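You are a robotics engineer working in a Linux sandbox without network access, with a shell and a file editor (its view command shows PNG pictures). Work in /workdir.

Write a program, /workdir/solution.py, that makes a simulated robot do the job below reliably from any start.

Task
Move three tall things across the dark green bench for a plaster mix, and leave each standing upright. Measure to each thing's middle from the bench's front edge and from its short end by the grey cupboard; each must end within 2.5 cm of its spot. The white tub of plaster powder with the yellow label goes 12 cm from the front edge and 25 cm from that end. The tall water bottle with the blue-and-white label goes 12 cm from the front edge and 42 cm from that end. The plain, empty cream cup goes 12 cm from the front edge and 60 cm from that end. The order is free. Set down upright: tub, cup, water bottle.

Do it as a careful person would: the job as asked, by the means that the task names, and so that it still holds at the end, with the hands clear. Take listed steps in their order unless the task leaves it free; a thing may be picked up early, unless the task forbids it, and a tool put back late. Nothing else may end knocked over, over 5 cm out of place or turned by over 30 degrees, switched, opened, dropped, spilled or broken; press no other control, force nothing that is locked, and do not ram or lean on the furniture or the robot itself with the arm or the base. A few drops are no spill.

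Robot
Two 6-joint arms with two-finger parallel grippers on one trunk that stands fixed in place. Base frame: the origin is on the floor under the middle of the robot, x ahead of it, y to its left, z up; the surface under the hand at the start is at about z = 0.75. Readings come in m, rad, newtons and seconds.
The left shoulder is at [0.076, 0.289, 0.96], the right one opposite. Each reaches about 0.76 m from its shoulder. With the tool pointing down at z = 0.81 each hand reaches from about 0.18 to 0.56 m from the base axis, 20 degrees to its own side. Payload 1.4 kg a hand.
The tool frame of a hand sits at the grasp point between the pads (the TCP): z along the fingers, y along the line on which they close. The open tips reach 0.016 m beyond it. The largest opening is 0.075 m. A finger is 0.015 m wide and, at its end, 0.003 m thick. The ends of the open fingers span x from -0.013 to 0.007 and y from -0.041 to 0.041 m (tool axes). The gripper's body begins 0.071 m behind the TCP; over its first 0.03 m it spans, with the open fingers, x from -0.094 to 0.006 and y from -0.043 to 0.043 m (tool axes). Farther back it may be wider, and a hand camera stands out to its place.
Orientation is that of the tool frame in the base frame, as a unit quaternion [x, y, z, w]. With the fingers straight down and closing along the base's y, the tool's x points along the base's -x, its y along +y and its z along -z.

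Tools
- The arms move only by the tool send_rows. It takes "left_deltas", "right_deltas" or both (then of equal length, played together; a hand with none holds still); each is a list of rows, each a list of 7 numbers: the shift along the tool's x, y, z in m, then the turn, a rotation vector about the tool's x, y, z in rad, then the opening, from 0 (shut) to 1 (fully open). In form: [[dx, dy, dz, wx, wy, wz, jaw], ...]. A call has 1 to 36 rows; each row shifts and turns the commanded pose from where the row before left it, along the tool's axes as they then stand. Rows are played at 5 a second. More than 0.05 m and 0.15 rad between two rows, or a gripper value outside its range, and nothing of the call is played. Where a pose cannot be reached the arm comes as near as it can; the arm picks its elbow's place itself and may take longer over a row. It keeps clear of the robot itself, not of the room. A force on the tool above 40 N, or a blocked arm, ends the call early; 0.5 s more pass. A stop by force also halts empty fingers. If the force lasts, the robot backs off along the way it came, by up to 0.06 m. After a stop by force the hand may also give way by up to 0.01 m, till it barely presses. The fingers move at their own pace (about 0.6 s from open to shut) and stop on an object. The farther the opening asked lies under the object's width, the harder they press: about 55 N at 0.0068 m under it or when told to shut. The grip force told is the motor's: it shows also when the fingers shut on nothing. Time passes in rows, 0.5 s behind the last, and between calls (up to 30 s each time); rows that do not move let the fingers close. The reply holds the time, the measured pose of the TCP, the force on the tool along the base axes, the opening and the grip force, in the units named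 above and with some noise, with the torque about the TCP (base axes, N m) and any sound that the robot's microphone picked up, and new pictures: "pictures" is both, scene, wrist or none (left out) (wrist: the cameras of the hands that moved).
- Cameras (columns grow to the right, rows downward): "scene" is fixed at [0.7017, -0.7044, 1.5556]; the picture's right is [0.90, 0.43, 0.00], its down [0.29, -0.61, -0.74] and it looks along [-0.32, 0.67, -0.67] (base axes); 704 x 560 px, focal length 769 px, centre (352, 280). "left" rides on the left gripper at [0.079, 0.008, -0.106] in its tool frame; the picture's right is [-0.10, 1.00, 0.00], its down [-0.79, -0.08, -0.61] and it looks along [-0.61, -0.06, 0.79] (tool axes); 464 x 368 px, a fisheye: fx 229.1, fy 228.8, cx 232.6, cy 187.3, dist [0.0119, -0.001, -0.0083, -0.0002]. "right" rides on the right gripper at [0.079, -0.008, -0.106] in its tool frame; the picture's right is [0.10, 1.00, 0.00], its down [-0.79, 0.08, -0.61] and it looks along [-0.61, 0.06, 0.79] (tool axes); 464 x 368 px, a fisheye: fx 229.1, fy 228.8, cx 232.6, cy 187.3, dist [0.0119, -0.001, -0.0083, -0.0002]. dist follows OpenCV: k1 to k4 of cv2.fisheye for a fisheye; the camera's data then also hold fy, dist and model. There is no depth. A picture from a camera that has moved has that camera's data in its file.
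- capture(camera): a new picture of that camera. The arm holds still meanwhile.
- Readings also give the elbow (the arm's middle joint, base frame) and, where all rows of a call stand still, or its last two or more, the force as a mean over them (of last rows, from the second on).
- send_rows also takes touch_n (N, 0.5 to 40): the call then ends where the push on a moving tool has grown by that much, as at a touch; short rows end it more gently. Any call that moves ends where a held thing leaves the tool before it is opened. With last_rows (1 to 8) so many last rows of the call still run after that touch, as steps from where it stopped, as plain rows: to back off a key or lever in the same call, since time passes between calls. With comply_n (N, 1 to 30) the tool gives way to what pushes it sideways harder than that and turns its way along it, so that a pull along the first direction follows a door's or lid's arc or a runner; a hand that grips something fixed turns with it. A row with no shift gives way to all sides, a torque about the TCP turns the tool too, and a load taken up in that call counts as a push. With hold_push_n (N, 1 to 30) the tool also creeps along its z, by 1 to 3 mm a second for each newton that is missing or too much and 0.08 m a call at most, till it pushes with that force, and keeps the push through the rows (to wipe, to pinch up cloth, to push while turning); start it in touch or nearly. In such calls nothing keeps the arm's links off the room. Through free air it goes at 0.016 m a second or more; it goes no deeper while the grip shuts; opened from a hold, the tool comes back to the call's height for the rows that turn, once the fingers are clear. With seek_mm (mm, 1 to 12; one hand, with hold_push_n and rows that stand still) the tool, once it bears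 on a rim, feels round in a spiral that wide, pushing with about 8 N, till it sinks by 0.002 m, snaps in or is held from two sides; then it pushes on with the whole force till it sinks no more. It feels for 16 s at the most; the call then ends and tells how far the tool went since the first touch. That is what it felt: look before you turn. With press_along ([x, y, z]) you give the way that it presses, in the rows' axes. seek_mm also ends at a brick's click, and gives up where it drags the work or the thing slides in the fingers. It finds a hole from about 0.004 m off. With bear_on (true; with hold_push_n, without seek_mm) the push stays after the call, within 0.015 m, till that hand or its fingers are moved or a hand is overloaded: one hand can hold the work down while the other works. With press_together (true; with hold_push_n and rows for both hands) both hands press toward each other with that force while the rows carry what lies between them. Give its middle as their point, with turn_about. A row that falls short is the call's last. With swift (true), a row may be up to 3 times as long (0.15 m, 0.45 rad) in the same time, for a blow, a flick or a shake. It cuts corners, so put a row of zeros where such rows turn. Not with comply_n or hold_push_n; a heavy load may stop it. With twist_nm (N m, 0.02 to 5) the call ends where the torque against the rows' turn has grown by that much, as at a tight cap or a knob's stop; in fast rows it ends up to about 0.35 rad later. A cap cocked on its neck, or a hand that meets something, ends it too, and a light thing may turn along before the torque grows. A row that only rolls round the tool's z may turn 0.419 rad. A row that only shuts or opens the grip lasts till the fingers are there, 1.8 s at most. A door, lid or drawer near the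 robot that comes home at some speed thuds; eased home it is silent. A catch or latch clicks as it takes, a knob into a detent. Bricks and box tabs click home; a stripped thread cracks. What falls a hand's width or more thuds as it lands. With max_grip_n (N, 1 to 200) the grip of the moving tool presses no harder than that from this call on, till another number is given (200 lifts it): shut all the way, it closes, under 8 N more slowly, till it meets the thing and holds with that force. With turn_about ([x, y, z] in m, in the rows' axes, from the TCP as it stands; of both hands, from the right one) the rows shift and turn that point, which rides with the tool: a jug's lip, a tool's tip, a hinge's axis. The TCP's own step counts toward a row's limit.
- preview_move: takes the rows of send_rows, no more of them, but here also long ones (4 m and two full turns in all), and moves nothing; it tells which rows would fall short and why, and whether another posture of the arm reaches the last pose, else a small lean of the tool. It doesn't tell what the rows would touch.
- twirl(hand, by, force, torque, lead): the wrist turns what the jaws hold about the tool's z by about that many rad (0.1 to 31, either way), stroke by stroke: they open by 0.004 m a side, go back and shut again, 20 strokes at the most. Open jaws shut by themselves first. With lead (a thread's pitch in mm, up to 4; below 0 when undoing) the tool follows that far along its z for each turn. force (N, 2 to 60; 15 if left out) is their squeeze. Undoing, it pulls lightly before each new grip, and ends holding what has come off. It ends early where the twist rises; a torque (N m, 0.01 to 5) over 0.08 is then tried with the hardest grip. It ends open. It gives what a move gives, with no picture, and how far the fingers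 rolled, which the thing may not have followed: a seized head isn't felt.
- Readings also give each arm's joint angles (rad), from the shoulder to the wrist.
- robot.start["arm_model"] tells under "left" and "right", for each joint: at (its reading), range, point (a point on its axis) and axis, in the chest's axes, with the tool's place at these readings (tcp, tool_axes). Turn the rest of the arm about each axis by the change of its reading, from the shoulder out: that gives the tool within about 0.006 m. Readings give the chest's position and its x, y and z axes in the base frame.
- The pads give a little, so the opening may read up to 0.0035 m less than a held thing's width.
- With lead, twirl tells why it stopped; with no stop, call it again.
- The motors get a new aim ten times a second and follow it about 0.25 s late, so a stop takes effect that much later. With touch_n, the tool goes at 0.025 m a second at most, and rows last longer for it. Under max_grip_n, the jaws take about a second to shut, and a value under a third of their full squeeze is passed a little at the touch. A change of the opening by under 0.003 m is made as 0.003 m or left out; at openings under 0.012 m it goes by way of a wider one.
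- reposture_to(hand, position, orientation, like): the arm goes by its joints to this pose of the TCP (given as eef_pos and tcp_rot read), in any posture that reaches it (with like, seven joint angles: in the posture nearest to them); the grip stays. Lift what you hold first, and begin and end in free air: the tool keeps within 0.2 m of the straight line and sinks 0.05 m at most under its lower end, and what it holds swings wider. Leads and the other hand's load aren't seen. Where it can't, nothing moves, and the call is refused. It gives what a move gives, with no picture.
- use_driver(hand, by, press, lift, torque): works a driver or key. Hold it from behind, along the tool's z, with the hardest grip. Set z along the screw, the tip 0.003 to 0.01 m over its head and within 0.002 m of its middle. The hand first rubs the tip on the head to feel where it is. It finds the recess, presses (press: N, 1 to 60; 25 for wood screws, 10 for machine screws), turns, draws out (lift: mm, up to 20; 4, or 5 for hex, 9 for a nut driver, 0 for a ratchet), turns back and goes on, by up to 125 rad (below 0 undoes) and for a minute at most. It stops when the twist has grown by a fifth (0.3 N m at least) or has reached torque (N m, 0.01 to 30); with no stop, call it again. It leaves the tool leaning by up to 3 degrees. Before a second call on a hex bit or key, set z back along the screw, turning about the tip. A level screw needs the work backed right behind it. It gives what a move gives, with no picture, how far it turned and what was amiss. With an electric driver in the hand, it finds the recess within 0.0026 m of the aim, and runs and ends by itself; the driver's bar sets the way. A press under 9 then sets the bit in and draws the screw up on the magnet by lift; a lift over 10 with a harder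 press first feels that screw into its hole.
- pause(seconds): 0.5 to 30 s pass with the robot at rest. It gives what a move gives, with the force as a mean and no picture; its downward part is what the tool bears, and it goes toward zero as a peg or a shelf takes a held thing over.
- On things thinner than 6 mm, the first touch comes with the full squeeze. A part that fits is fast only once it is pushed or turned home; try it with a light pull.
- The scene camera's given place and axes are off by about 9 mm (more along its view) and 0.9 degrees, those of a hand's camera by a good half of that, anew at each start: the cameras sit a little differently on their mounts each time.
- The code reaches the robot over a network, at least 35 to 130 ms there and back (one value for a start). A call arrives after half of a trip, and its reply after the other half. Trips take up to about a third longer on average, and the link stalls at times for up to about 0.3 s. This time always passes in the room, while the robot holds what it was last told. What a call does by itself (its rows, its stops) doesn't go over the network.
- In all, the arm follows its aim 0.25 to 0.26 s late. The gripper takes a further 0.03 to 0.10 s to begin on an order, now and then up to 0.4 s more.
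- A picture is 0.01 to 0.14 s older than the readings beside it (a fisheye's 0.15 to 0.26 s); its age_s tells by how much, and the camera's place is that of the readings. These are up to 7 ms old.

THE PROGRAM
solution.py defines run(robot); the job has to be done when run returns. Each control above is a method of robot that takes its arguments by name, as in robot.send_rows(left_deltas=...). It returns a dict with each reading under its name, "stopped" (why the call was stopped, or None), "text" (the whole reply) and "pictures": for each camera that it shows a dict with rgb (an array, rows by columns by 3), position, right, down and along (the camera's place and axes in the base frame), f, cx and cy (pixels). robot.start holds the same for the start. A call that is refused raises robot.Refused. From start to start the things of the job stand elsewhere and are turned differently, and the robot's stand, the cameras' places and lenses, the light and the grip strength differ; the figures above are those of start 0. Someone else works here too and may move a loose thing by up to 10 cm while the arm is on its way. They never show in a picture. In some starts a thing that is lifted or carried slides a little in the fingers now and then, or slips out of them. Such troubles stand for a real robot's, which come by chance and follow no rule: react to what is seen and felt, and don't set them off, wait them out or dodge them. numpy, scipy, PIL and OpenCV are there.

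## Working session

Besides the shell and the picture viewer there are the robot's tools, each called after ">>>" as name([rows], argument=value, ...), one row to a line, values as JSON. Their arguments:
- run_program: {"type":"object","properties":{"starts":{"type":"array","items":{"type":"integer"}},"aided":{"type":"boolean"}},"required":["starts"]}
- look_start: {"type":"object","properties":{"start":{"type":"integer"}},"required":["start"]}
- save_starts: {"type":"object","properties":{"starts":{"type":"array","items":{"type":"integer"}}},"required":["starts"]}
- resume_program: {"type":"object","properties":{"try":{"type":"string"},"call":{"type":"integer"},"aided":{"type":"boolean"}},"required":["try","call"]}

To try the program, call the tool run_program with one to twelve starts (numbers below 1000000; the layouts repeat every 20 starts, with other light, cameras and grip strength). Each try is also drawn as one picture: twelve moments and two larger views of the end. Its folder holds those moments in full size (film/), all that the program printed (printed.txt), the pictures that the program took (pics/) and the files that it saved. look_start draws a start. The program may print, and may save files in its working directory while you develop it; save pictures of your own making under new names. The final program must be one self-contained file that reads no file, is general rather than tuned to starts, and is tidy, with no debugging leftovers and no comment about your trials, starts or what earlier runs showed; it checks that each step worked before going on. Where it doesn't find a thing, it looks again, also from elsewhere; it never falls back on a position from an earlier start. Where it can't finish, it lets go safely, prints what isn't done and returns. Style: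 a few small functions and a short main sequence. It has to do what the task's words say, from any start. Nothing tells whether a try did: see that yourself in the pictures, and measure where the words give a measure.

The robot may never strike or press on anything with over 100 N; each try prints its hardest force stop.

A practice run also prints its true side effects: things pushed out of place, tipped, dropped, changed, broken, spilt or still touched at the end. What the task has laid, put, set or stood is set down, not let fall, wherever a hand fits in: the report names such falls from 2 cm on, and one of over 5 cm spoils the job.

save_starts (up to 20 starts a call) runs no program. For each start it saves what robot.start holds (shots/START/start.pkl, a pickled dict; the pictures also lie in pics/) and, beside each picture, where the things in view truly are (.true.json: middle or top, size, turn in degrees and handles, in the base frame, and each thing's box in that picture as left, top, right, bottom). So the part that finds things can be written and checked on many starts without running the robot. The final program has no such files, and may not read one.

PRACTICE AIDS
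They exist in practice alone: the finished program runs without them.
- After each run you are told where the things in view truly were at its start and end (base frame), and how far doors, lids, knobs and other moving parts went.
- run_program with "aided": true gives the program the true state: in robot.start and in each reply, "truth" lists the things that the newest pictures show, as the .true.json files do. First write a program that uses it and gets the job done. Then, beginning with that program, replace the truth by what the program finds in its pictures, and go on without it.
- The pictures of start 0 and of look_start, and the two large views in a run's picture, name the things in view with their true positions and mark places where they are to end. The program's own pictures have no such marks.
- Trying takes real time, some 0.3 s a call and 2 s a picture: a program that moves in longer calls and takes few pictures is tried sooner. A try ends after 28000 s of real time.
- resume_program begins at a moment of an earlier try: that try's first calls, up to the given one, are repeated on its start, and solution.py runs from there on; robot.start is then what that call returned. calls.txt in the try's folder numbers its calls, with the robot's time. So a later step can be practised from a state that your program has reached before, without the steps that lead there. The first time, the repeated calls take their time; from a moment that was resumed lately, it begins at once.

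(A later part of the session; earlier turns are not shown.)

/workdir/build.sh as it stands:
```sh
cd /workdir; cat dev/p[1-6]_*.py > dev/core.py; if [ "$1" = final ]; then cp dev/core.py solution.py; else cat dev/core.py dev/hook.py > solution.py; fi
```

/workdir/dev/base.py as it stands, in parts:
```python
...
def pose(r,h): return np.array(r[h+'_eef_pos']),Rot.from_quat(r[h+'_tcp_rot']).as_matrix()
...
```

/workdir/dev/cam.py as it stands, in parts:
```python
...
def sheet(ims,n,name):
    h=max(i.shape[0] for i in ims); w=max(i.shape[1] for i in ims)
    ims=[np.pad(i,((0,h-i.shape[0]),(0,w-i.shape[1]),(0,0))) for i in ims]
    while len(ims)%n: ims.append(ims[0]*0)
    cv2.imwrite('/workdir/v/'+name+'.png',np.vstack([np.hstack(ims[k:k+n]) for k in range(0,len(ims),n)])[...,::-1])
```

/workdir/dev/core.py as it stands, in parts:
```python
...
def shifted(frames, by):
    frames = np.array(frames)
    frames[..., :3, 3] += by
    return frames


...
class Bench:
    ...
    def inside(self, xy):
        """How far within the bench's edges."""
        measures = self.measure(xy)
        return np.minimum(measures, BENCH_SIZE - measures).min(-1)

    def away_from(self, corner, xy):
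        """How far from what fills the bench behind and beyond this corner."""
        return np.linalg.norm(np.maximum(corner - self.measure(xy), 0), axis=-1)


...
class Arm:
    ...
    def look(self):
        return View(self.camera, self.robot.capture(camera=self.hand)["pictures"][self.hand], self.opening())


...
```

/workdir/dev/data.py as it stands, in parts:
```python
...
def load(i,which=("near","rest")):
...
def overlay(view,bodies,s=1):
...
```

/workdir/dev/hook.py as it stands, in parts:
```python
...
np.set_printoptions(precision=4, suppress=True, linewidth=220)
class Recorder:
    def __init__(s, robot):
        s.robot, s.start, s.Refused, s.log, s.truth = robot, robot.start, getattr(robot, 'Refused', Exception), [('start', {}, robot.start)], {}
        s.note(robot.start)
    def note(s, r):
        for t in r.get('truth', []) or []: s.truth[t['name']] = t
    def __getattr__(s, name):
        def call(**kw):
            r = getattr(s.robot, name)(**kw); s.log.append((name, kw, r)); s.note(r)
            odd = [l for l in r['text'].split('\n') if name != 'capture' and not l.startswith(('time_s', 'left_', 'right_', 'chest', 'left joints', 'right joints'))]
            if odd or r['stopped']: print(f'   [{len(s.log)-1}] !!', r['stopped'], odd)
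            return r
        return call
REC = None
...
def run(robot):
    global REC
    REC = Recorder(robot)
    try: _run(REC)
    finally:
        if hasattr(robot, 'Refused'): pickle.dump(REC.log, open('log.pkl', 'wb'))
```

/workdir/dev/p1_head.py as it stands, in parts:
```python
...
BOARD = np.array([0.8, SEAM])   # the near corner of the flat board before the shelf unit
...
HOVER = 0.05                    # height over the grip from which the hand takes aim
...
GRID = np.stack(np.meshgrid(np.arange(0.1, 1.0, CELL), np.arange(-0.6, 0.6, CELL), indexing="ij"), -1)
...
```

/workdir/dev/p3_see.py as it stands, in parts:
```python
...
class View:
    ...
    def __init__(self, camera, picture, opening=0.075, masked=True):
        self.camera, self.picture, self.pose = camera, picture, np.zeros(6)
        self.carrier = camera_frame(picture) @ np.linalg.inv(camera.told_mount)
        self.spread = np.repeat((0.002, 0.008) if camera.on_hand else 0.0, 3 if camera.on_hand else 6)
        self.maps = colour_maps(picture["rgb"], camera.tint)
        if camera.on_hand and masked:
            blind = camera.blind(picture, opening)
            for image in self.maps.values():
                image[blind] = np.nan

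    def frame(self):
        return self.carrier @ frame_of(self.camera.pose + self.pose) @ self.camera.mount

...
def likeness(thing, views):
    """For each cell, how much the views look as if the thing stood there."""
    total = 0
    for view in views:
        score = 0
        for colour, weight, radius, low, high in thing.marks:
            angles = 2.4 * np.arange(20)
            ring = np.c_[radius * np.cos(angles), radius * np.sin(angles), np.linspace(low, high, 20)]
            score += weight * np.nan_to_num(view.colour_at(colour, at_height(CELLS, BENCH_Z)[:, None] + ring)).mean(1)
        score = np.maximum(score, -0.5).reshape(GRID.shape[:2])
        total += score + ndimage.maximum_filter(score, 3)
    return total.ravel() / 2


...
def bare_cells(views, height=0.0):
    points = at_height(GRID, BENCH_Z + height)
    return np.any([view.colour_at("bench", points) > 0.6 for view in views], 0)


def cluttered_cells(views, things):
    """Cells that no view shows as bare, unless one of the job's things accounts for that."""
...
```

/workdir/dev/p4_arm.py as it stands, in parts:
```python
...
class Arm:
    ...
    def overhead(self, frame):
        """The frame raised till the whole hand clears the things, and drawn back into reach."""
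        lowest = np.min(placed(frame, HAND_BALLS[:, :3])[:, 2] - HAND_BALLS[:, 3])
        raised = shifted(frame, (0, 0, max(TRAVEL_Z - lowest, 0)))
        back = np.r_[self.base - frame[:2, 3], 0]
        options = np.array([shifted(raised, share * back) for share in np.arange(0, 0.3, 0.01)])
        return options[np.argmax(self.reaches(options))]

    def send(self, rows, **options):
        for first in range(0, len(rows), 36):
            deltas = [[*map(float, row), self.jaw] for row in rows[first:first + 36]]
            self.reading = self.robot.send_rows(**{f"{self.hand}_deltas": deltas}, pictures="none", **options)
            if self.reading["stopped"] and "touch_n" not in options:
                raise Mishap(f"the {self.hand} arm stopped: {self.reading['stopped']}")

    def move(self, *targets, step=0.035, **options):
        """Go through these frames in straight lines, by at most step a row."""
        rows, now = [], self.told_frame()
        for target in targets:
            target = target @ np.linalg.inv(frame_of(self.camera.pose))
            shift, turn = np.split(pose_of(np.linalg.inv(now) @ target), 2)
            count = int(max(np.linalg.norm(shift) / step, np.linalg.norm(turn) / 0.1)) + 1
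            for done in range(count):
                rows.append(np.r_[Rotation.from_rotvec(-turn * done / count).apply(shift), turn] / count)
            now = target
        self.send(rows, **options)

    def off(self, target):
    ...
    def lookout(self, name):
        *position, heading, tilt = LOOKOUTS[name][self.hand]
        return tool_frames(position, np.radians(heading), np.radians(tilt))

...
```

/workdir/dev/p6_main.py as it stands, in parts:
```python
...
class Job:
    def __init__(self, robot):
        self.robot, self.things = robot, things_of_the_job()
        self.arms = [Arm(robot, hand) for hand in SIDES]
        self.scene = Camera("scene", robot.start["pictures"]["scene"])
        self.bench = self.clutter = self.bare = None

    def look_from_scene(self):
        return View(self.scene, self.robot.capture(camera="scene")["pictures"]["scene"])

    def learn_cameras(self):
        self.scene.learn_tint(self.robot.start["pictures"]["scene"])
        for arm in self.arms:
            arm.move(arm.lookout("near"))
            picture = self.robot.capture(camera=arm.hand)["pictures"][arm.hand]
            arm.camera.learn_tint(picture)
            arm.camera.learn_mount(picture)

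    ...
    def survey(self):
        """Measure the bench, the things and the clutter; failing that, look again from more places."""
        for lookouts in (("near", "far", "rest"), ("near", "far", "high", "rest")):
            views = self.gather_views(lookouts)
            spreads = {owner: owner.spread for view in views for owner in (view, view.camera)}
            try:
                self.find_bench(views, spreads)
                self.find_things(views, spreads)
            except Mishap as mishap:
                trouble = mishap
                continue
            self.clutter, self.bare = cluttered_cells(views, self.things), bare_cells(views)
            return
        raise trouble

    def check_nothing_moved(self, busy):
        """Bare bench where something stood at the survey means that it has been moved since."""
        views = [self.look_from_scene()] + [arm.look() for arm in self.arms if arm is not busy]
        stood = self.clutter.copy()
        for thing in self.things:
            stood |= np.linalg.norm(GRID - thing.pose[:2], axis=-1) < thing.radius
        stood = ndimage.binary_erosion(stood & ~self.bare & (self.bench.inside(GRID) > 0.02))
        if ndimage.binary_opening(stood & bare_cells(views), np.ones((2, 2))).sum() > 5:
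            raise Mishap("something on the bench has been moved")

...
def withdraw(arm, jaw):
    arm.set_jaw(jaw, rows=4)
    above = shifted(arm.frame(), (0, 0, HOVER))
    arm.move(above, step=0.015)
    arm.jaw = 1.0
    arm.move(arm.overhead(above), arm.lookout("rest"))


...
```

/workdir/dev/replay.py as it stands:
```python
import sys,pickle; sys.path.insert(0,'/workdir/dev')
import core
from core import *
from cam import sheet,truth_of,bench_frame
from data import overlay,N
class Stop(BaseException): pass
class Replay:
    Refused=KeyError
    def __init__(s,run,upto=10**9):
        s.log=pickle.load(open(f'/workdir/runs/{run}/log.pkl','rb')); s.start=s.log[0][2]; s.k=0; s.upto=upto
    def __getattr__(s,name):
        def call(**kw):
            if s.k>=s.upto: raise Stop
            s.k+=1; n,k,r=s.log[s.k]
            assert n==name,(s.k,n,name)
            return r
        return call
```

View /workdir/v/a.png

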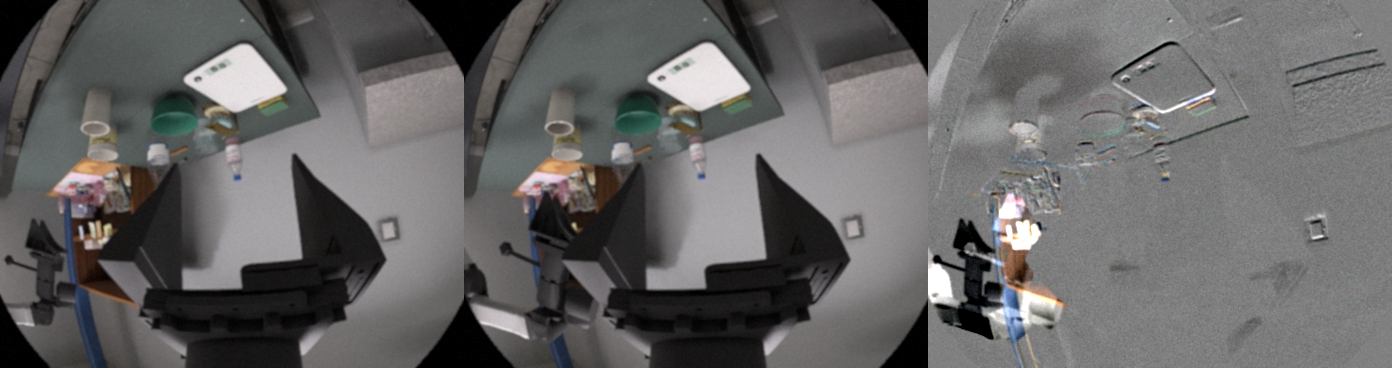

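```bash
cd /workdir; python3 - <<'E'
import re
s=open('dev/p3_see.py').read()
s=s.replace("self.spread = np.repeat((0.002, 0.008) if camera.on_hand else 0.0, 3 if camera.on_hand else 6)","self.spread = np.repeat((0.003, 0.015), 3) * camera.on_hand")
open('dev/p3_see.py','w').write(s)
s=open('dev/p4_arm.py').read()
s=s.replace('''        self.send(rows, **options)
''','''        self.send(rows + [np.zeros(6)] * 2, **options)
''')
open('dev/p4_arm.py','w').write(s)
s=open('dev/p6_main.py').read()
s=s.replace('''        self.bench = self.clutter = self.bare = None
''','''        self.bench = self.clutter = self.bare = self.last_views = None
''')
s=s.replace('''            self.clutter, self.bare = cluttered_cells(views, self.things), bare_cells(views)
''','''            self.clutter, self.bare = cluttered_cells(views, self.things), bare_cells(views)
            self.last_views = {view.camera: view for view in views}
''')
s=s.replace('''        stood = self.clutter.copy()
''','''        for view in views:
            view.pose = self.last_views[view.camera].pose
        stood = self.clutter & (self.bench.away_from(BOARD, GRID) > 0.02)
''')
s=s.replace('''    above = shifted(arm.frame(), (0, 0, HOVER))
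    arm.move(above, step=0.015)
    arm.jaw = 1.0
    arm.move(arm.overhead(above), arm.lookout("rest"))
''','''    now = arm.frame()
    above = shifted(now, (0, 0, min(HOVER, arm.overhead(now)[2, 3] - now[2, 3])))
    arm.move(above, step=0.015)
    arm.move(arm.overhead(above))
    arm.jaw = 1.0
    arm.move(arm.lookout("rest"))
''')
open('dev/p6_main.py','w').write(s)
s=open('dev/hook.py').read()
s=s.replace("class Recorder:","""import builtins
DEV = []
def print(*a):
    DEV.append(' '.join(map(str, a)))
    if not DEV[-1].lstrip().startswith('['): builtins.print(*a)
class Recorder:""")
s=s.replace("""        if hasattr(robot, 'Refused'): pickle.dump(REC.log, open('log.pkl', 'wb'))""","""        if hasattr(robot, 'Refused'): pickle.dump(REC.log, open('log.pkl', 'wb')); open('dev.txt', 'w').write('\\n'.join(DEV) + '\\n')""")
open('dev/hook.py','w').write(s)
E
sh build.sh
```

```text
(no output)
```

>>> run_program(starts=[1,3], aided=true)

```text
start 1: the program ran to its end; ended at 235 s after 151 calls; force stops 0; side effects: none; picture: runs/006_start1/film.png
truly, at the start (base frame, m): plaster tub middle [0.462, -0.13, 0.795], turned -142.0 degrees; workbench top [0.595, -0.34, 0.75], turned -90.0 degrees; instrument cup middle [0.368, 0.021, 0.798], turned -134.0 degrees; water bottle middle [0.609, -0.041, 0.856], turned -19.0 degrees; green mixing bowl middle [0.537, 0.11, 0.788], turned -90.0 degrees; kitchen scale tare button middle [0.501, 0.225, 0.769], slid to -0.0 (shut 0.0, open 0.002); lid middle [0.609, -0.041, 0.96], turned -19.0 degrees; top bench drawer unit drawer middle [0.499, 0.1, 0.636], slid to 0.0 (shut 0.0, open 0.495); articulator upper arm middle [0.658, 0.16, 0.804], turned to -0.0 degrees (shut 0.0, open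 115.0); kitchen scale middle [0.587, 0.28, 0.759], turned -90.0 degrees; brass hinge articulator middle [0.672, 0.16, 0.785], turned -90.0 degrees; water beaker middle [0.697, 0.08, 0.798], turned -90.0 degrees
truly, at the end (base frame, m): plaster tub middle [0.353, 0.142, 0.795], turned -113.0 degrees; workbench top [0.595, -0.34, 0.75], turned -90.0 degrees; instrument cup middle [0.36, -0.203, 0.798], turned -150.0 degrees; water bottle middle [0.353, -0.021, 0.856], turned 0.0 degrees; lid middle [0.353, -0.021, 0.96], turned 0.0 degrees; kitchen scale tare button middle [0.501, 0.225, 0.769], slid to -0.0 (shut 0.0, open 0.002); kitchen scale middle [0.587, 0.28, 0.759], turned -90.0 degrees
truly, parts that move: kitchen scale tare button slides from 0 (shut) to 2 (open) mm: -0 at the start, -0 to -0 on the way, -0 at the end; top bench drawer unit drawer slides from 0 (shut) to 495 (open) mm: 0 at the start, 0 to 0 on the way, 0 at the end; articulator upper arm turns from 0 (shut) to 115 (open) degrees: -0 at the start, -0 to -0 on the way, -0 at the end; second bench drawer unit drawer slides from 0 (shut) to 495 (open) mm: 0 at the start, 0 to 0 on the way, 0 at the end
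The tub stands 0.9 cm from its spot.
The bottle stands 0.4 cm from its spot.
The cup stands 1.1 cm from its spot.

start 3: the program ran to its end; ended at 282 s after 190 calls; force stops 0; side effects: none; picture: runs/006_start3/film.png
truly, at the start (base frame, m): plaster tub middle [0.564, -0.181, 0.795], turned -116.0 degrees; workbench top [0.595, -0.29, 0.75], turned -90.0 degrees; instrument cup middle [0.471, -0.004, 0.798], turned 137.0 degrees; water bottle middle [0.663, -0.024, 0.856], turned 9.0 degrees; green mixing bowl middle [0.632, 0.16, 0.788], turned -90.0 degrees; kitchen scale tare button middle [0.596, 0.275, 0.769], slid to -0.0 (shut 0.0, open 0.002); lid middle [0.663, -0.024, 0.96], turned 9.0 degrees; top bench drawer unit drawer middle [0.499, 0.15, 0.636], slid to 0.0 (shut 0.0, open 0.495); yellow note middle [0.692, -0.532, 1.027], turned -90.0 degrees
truly, at the end (base frame, m): plaster tub middle [0.353, 0.197, 0.795], turned -72.0 degrees; workbench top [0.595, -0.29, 0.75], turned -90.0 degrees; instrument cup middle [0.365, -0.149, 0.798], turned 132.0 degrees; water bottle middle [0.663, -0.024, 0.856], turned 9.0 degrees; kitchen scale tare button middle [0.596, 0.275, 0.769], slid to -0.0 (shut 0.0, open 0.002)
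truly, parts that move: kitchen scale tare button slides from 0 (shut) to 2 (open) mm: -0 at the start, -0 to -0 on the way, -0 at the end; top bench drawer unit drawer slides from 0 (shut) to 495 (open) mm: 0 at the start, 0 to 0 on the way, 0 at the end; articulator upper arm turns from 0 (shut) to 115 (open) degrees: -0 at the start, -0 to -0 on the way, -0 at the end; second bench drawer unit drawer slides from 0 (shut) to 495 (open) mm: 0 at the start, 0 to 0 on the way, 0 at the end
Starting over: something on the bench has been moved.
Starting over: something on the bench has been moved.
Starting over: something on the bench has been moved.
The tub stands 0.4 cm from its spot.
The bottle stands 32.1 cm from its spot.
The cup stands 1.5 cm from its spot.
```

```bash
cd /workdir; cat runs/006_start1/dev.txt runs/006_start3/dev.txt | cut -c1-260
```

```text
[17] survey 9.9s bench [0.2308 0.4018] -89.8 [('tub', [532.0, 233.2], [4.0, 0.6]), ('bottle', [442.8, 381.6], [5.1, 1.3]), ('cup', [380.3, 139.3], [3.5, 1.0])]
[17] plan 22.5s cup right tilt 20.0 swing 0.0 side 1 cost 0.32 [0.3715 0.022 ] [ 0.353  -0.1978] 12
[22]   sight [0.3718 0.0262 0.7546] [52]
[28]   sight [0.3716 0.0266 0.7549] [52]
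[38]   sight [0.3707 0.028  0.7541] [48]
[39]   picked tcp [0.3522 0.0495 0.8347] open 0.0074 F [0.9, 1.1, 0.1] gf 58.8 true [0.376 0.023 0.75 ] tilt 4
[45]   carried tcp [ 0.3429 -0.1696  0.8524] open 0.0074 F [-2.2, -1.2, -1.9] gf 59.2 true [ 0.353 -0.2    0.771] tilt 3
   [46] !! stopped in row 9 (right hand): the force on the tool changed by as much as was asked; the commanded pose now lies on the row's line, as far along as the tool got ["stopped in row 9 (right hand): the force on the tool changed by as much as was asked;
[46]   down tcp [ 0.3475 -0.1687  0.8307] open 0.0074 F [0.1, 0.1, -0.1] gf 58.8 true [ 0.358 -0.2    0.749] tilt 4
[63] survey 8.1s bench [0.2325 0.4012] -89.9 [('tub', [531.9, 232.9], [4.4, -0.2]), ('bottle', [442.8, 381.2], [5.6, 0.2]), ('cup', [604.6, 130.3], [4.0, -0.1])]
[63] plan 6.0s tub right tilt 20.0 swing 0.0 side -1 cost 0.46 [ 0.4664 -0.1302] [0.353  0.1515] 15
[68]   sight [ 0.4649 -0.1273  0.7485] [54]
[71]   sight [ 0.4648 -0.1262  0.7488] [52]
[80]   sight [ 0.4647 -0.1266  0.7483] [47]
[81]   picked tcp [ 0.4814 -0.165   0.8203] open 0.0048 F [-3.4, -0.9, 0.9] gf 58.9 true [ 0.465 -0.128  0.75 ] tilt 3
[88]   carried tcp [0.3899 0.1298 0.8429] open 0.0048 F [-1.2, -1.4, -0.7] gf 58.5 true [0.357 0.147 0.765] tilt 2
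   [89] !! stopped in row 3 (right hand): the force on the tool changed by as much as was asked; the commanded pose now lies on the row's line, as far along as the tool got ["stopped in row 3 (right hand): the force on the tool changed by as much as was asked;
[89]   down tcp [0.3882 0.1261 0.8346] open 0.0048 F [-2.9, -4.4, -1.6] gf 59.3 true [0.355 0.143 0.756] tilt 3
[106] survey 7.5s bench [0.2326 0.3997] -89.9 [('tub', [257.2, 123.8], [3.9, 0.8]), ('bottle', [441.0, 381.7], [6.1, 0.5]), ('cup', [603.6, 130.2], [4.0, -0.6])]
[106] plan 0.7s bottle right tilt 55.0 swing 0.0 side 0 cost 0.5 [ 0.6151 -0.0405] [ 0.3534 -0.02  ] 14
[111]   sight [ 0.6093 -0.039   0.7543] [51]
[115]   sight [ 0.6089 -0.0381  0.7553] [52]
[124]   sight [ 0.6098 -0.037   0.7534] [50]
[125]   picked tcp [ 0.6089 -0.0376  0.9565] open 0.0303 F [-2.1, -1.4, 0.0] gf 58.8 true [ 0.61  -0.042  0.75 ] tilt 0
[133]   carried tcp [ 0.3525 -0.0196  0.9746] open 0.0303 F [1.1, 2.2, 0.2] gf 59.0 true [ 0.35  -0.021  0.766] tilt 0
[134]   down tcp [ 0.3531 -0.0209  0.9576] open 0.0303 F [-0.8, 0.5, 2.7] gf 59.1 true [ 0.352 -0.022  0.749] tilt 1
[151] survey 8.8s bench [0.2324 0.4003] -89.9 [('tub', [258.4, 124.2], [4.2, 0.2]), ('bottle', [421.1, 124.2], [4.7, 0.6]), ('cup', [604.8, 130.1], [4.0, -1.1])]
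The tub stands 0.9 cm from its spot.
The bottle stands 0.4 cm from its spot.
The cup stands 1.1 cm from its spot.
[17] survey 9.7s bench [0.2228 0.454 ] -89.7 [('tub', [634.0, 335.8], [-2.3, 2.7]), ('bottle', [477.4, 435.9], [-2.0, 2.8]), ('cup', [456.2, 243.1], [-2.9, 3.0])]
[17] plan 15.1s cup right tilt 20.0 swing 0.0 side 1 cost 0.28 [ 0.4681 -0.001 ] [ 0.3457 -0.1454] 8
[22]   sight [ 0.466  -0.0036  0.7536] [51]
[28]   sight [ 0.4663 -0.0037  0.7541] [52]
[37]   sight [ 0.4665 -0.0035  0.7523] [48]
[38]   picked tcp [0.4478 0.0185 0.8292] open 0.0068 F [-4.7, -4.6, 0.1] gf 53.8 true [ 0.476 -0.005  0.749] tilt 6
[44]   carried tcp [ 0.3315 -0.1185  0.8542] open 0.0068 F [3.1, 2.5, -1.2] gf 54.0 true [ 0.357 -0.145  0.775] tilt 5
[45]   down tcp [ 0.335  -0.1176  0.8305] open 0.0068 F [0.7, -0.2, 0.0] gf 54.0 true [ 0.361 -0.144  0.752] tilt 5
[62] survey 7.4s bench [0.2247 0.4532] -89.8 [('tub', [633.3, 335.6], [-1.5, 2.1]), ('bottle', [476.4, 435.9], [-0.7, 2.3]), ('cup', [600.0, 135.7], [-2.6, 2.7])]
[62] plan 5.5s tub right tilt 30.0 swing 0.0 side -1 cost 0.65 [ 0.5625 -0.1789] [0.3456 0.2037] 20
[67]   sight [ 0.5604 -0.1805  0.7506] [54]
[71]   sight [ 0.5603 -0.181   0.7503] [53]
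[76]   sight [ 0.5603 -0.1814  0.7504] [45]
[77]   picked tcp [ 0.5695 -0.2218  0.8227] open 0.0052 F [-0.8, 0.6, 2.6] gf 53.8 true [ 0.565 -0.18   0.749] tilt 2
[86]   carried tcp [0.384  0.1821 0.8435] open 0.0052 F [-4.3, -6.5, -1.9] gf 54.1 true [0.355 0.201 0.763] tilt 2
   [87] !! stopped in row 3 (right hand): the force on the tool changed by as much as was asked; the commanded pose now lies on the row's line, as far along as the tool got ["stopped in row 3 (right hand): the force on the tool changed by as much as was asked;
[87]   down tcp [0.3837 0.1797 0.8417] open 0.0052 F [0.0, -1.3, -0.6] gf 53.8 true [0.354 0.198 0.761] tilt 2
[104] survey 7.4s bench [0.2249 0.4517] -89.8 [('tub', [251.4, 124.1], [-3.2, 3.7]), ('bottle', [475.0, 436.0], [-0.6, 2.1]), ('cup', [599.0, 135.5], [-2.6, 2.1])]
[104] plan 0.6s bottle left tilt 65.0 swing 0.0 side 0 cost 0.59 [ 0.6624 -0.0219] [0.3462 0.0321] 16
[109]   sight [ 0.6576 -0.0232  0.7602] [49]
[113]   sight [ 0.6582 -0.023   0.7613] [49]
Starting over: something on the bench has been moved.
[132] survey 7.7s bench [0.2253 0.4518] -89.8 [('tub', [251.4, 124.0], [-3.0, 3.7]), ('bottle', [475.0, 436.2], [-0.3, 1.9]), ('cup', [598.7, 135.4], [-2.7, 2.4])]
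[132] plan 0.6s bottle left tilt 65.0 swing 0.0 side 0 cost 0.59 [ 0.6627 -0.0221] [0.3464 0.0321] 16
[137]   sight [ 0.6577 -0.0234  0.7601] [50]
[143]   sight [ 0.6584 -0.023   0.7613] [51]
Starting over: something on the bench has been moved.
[162] survey 8.9s bench [0.2248 0.4523] -89.8 [('tub', [251.5, 124.0], [-3.3, 4.2]), ('bottle', [475.5, 436.1], [-0.5, 2.2]), ('cup', [599.4, 135.4], [-2.8, 2.4])]
[162] plan 0.6s bottle left tilt 65.0 swing 0.0 side 0 cost 0.59 [ 0.6625 -0.0218] [0.3462 0.0327] 16
[167]   sight [ 0.6571 -0.0228  0.76  ] [50]
[171]   sight [ 0.6575 -0.0232  0.7616] [49]
Starting over: something on the bench has been moved.
[190] survey 9.2s bench [0.225  0.4519] -89.8 [('tub', [251.1, 124.0], [-3.3, 4.2]), ('bottle', [475.0, 436.3], [-0.3, 2.2]), ('cup', [598.9, 135.4], [-2.8, 2.4])]
The tub stands 0.4 cm from its spot.
The bottle stands 32.1 cm from its spot.
The cup stands 1.5 cm from its spot.
```

```bash
cd /workdir; cat > t12.py <<'E'
import sys; sys.path.insert(0,'dev')
from replay import *
r=Replay('006_start3'); job=Job(r); job.learn_cameras(); r.k=0
job.learn_cameras(); r.k=91; 
for a in job.arms: a.reading=r.log[91][2]
job.survey(); print(r.k)
r.k=113
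views=[job.look_from_scene(),job.arms[1].look()]
for v in views: v.pose=job.last_views[v.camera].pose
stood=job.clutter& (job.bench.away_from(BOARD, GRID) > 0.02)
for thing in job.things: stood |= np.linalg.norm(GRID - thing.pose[:2], axis=-1) < thing.radius
st=ndimage.binary_erosion(stood & ~job.bare & (job.bench.inside(GRID) > 0.02))
ims=[]
for v in views:
    b=bare_cells([v]); im=np.dstack([st*255,b*200,stood*255]).astype(np.uint8)[::-1,::-1]
    ims.append(cv2.resize(im,None,fx=4,fy=4,interpolation=cv2.INTER_NEAREST)); ims.append(overlay(v,[job.bench,*job.things]))
sheet(ims,2,'a')
E
python3 t12.py; cat > solution.py <<'E'
import numpy as np
from scipy.spatial.transform import Rotation
def run(robot):
    r=robot.start
    def show(r):
        t=[t for t in robot.capture(camera='scene')['truth'] if 'tub' in t['name']][0]
        print(r['time_s'],r['right_eef_pos'],r['right_ft_force'],r['stopped'],t['centre'],t['foot_top_z'],t['tilt'],[l for l in r['text'].split('\n') if not l.startswith(('time_s','left_','right_','chest'))])
    show(r)
    down=Rotation.from_quat(r['right_tcp_rot']).inv().apply([0,0,-1]).tolist()
    for k in range(3):
        r=robot.send_rows(right_deltas=[[0]*7]*6,hold_push_n=3,press_along=down,pictures='none'); show(r)
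    r=robot.send_rows(right_deltas=[[0]*6+[0.6]]*4,pictures='none'); show(r)
E
```

```text
104
```

View /workdir/v/a.png

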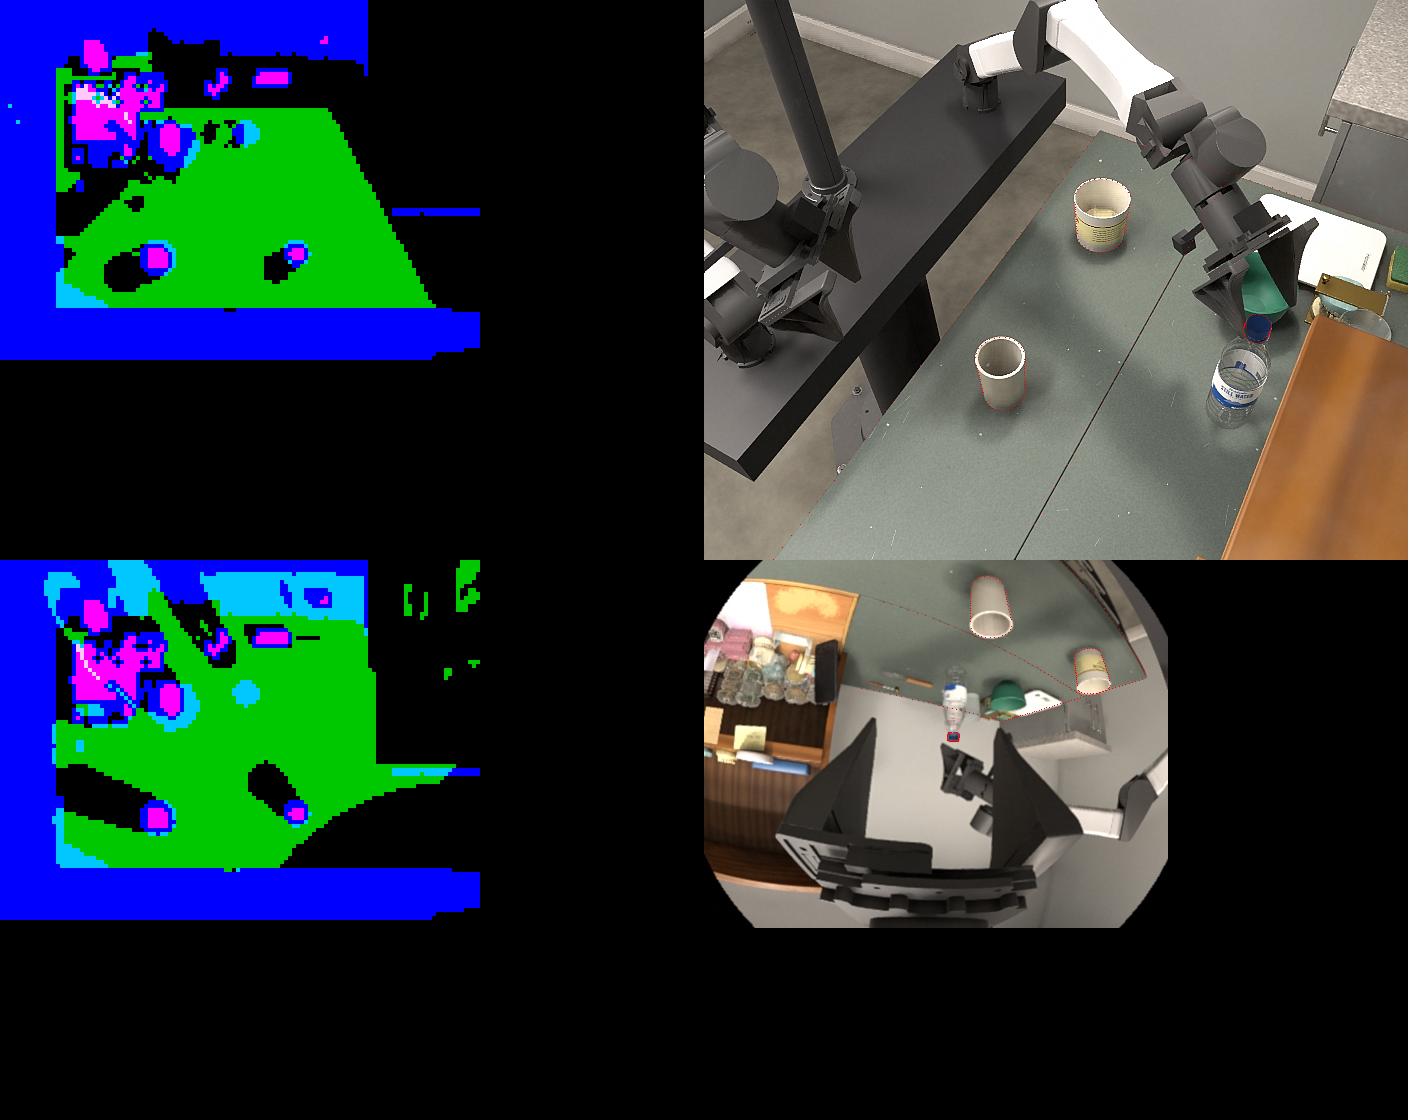

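>>> resume_program(try="runs/006_start3", call=86, aided=true)

```text
start 3: the program ran to its end; ended at 143 s after 9 calls; force stops 0; side effects: none; picture: runs/007_start3/film.png
truly, at the start (base frame, m): plaster tub middle [0.564, -0.181, 0.795], turned -116.0 degrees; workbench top [0.595, -0.29, 0.75], turned -90.0 degrees; instrument cup middle [0.471, -0.004, 0.798], turned 137.0 degrees; water bottle middle [0.663, -0.024, 0.856], turned 9.0 degrees; green mixing bowl middle [0.632, 0.16, 0.788], turned -90.0 degrees; kitchen scale tare button middle [0.596, 0.275, 0.769], slid to -0.0 (shut 0.0, open 0.002); lid middle [0.663, -0.024, 0.96], turned 9.0 degrees; top bench drawer unit drawer middle [0.499, 0.15, 0.636], slid to 0.0 (shut 0.0, open 0.495); yellow note middle [0.692, -0.532, 1.027], turned -90.0 degrees
truly, at the end (base frame, m): plaster tub middle [0.357, 0.207, 0.795], turned -71.0 degrees; workbench top [0.595, -0.29, 0.75], turned -90.0 degrees; instrument cup middle [0.365, -0.149, 0.798], turned 132.0 degrees; water bottle middle [0.663, -0.024, 0.856], turned 9.0 degrees; kitchen scale tare button middle [0.596, 0.275, 0.769], slid to -0.0 (shut 0.0, open 0.002); green mixing bowl middle [0.632, 0.16, 0.788], turned -90.0 degrees; kitchen scale middle [0.682, 0.33, 0.759], turned -90.0 degrees; articulator upper arm middle [0.753, 0.21, 0.804], turned to -0.0 degrees (shut 0.0, open 115.0); lid middle [0.663, -0.024, 0.96], turned 9.0 degrees; brass hinge articulator middle [0.767, 0.21, 0.785], turned -90.0 degrees; water beaker middle [0.792, 0.13, 0.798], turned -90.0 degrees
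truly, parts that move: kitchen scale tare button slides from 0 (shut) to 2 (open) mm: -0 at the start, -0 to -0 on the way, -0 at the end; top bench drawer unit drawer slides from 0 (shut) to 495 (open) mm: 0 at the start, 0 to 0 on the way, 0 at the end; articulator upper arm turns from 0 (shut) to 115 (open) degrees: -0 at the start, -0 to -0 on the way, -0 at the end; second bench drawer unit drawer slides from 0 (shut) to 495 (open) mm: 0 at the start, 0 to 0 on the way, 0 at the end
135.9 [0.3866, 0.1859, 0.8459] [-3.8, -5.8, -1.2] None [0.355, 0.201, 0.81] [0.763, 0.856] 2 ['taken']
137.7 [0.3868, 0.1881, 0.8337] [2.4, 2.0, 0.6] None [0.355, 0.203, 0.798] [0.751, 0.844] 1 ["right joints allow a turn about the tool's z of: [2.094, -1.92]"]
139.5 [0.3888, 0.1914, 0.8314] [4.5, 5.5, 3.4] None [0.357, 0.206, 0.796] [0.75, 0.841] 1 ["right joints allow a turn about the tool's z of: [2.094, -1.92]"]
141.3 [0.3889, 0.1914, 0.8313] [3.8, 4.9, 4.4] None [0.357, 0.207, 0.796] [0.75, 0.841] 1 ["right joints allow a turn about the tool's z of: [2.094, -1.92]"]
143.0 [0.389, 0.1919, 0.8309] [-0.1, -0.5, 1.7] None [0.357, 0.207, 0.795] [0.75, 0.84] 0 ["right joints allow a turn about the tool's z of: [2.094, -1.92]"]
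```

```bash
cd /workdir; cat > t14.py <<'E'
import sys; sys.path.insert(0,'dev')
from replay import *
r=Replay(sys.argv[1]); ims=[]
for k in map(int,sys.argv[2:]):
    n,kw,rep=r.log[k]; p=rep['pictures'][kw['camera']]['rgb']; ims.append(cv2.resize(p,(464,368),interpolation=cv2.INTER_AREA))
sheet(ims,4,'a')
E
grep -n capture runs/006_start1/calls.txt | awk '{printf "%s ", $0}' | cut -c1-100; python3 - <<'E'
import pickle
log=pickle.load(open('/workdir/runs/006_start1/log.pkl','rb'))
print([(k,kw['camera'][0]) for k,(n,kw,r) in enumerate(log) if n=='capture' and k>17])
E
python3 t14.py 006_start1 22 38 42 45 68 80 84 88 111 124 129 133
```

```text
2:2 2.5 s capture 4:4 5.3 s capture 6:6 6.6 s capture 8:8 8.7 s capture 10:10 11.4 s capture 12:12 1
[(19, 's'), (20, 'l'), (22, 'r'), (28, 'r'), (29, 's'), (30, 'l'), (38, 'r'), (42, 'r'), (45, 'r'), (52, 'l'), (54, 'l'), (56, 'l'), (58, 'r'), (60, 'r'), (62, 'r'), (63, 's'), (65, 's'), (66, 'l'), (68, 'r'), (71, 'r'), (72, 's'), (73, 'l'), (80, 'r'), (85, 'r'), (88, 'r'), (95, 'l'), (97, 'l'), (99, 'l'), (101, 'r'), (103, 'r'), (105, 'r'), (106, 's'), (108, 's'), (109, 'l'), (111, 'r'), (115, 'r'), (116, 's'), (117, 'l'), (124, 'r'), (130, 'r'), (133, 'r'), (140, 'l'), (142, 'l'), (144, 'l'), (146, 'r'), (148, 'r'), (150, 'r'), (151, 's')]Traceback (most recent call last):
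  File "/workdir/t14.py", line 5, in <module>
    n,kw,rep=r.log[k]; p=rep['pictures'][kw['camera']]['rgb']; ims.append(cv2.resize(p,(464,368),interpolation=cv2.INTER_AREA))
                                         ~~^^^^^^^^^^
KeyError: 'camera'
```

```bash
cd /workdir; python3 t14.py 006_start1 22 38 42 45 68 80 85 88 111 124 130 133
```

```text
(no output)
```

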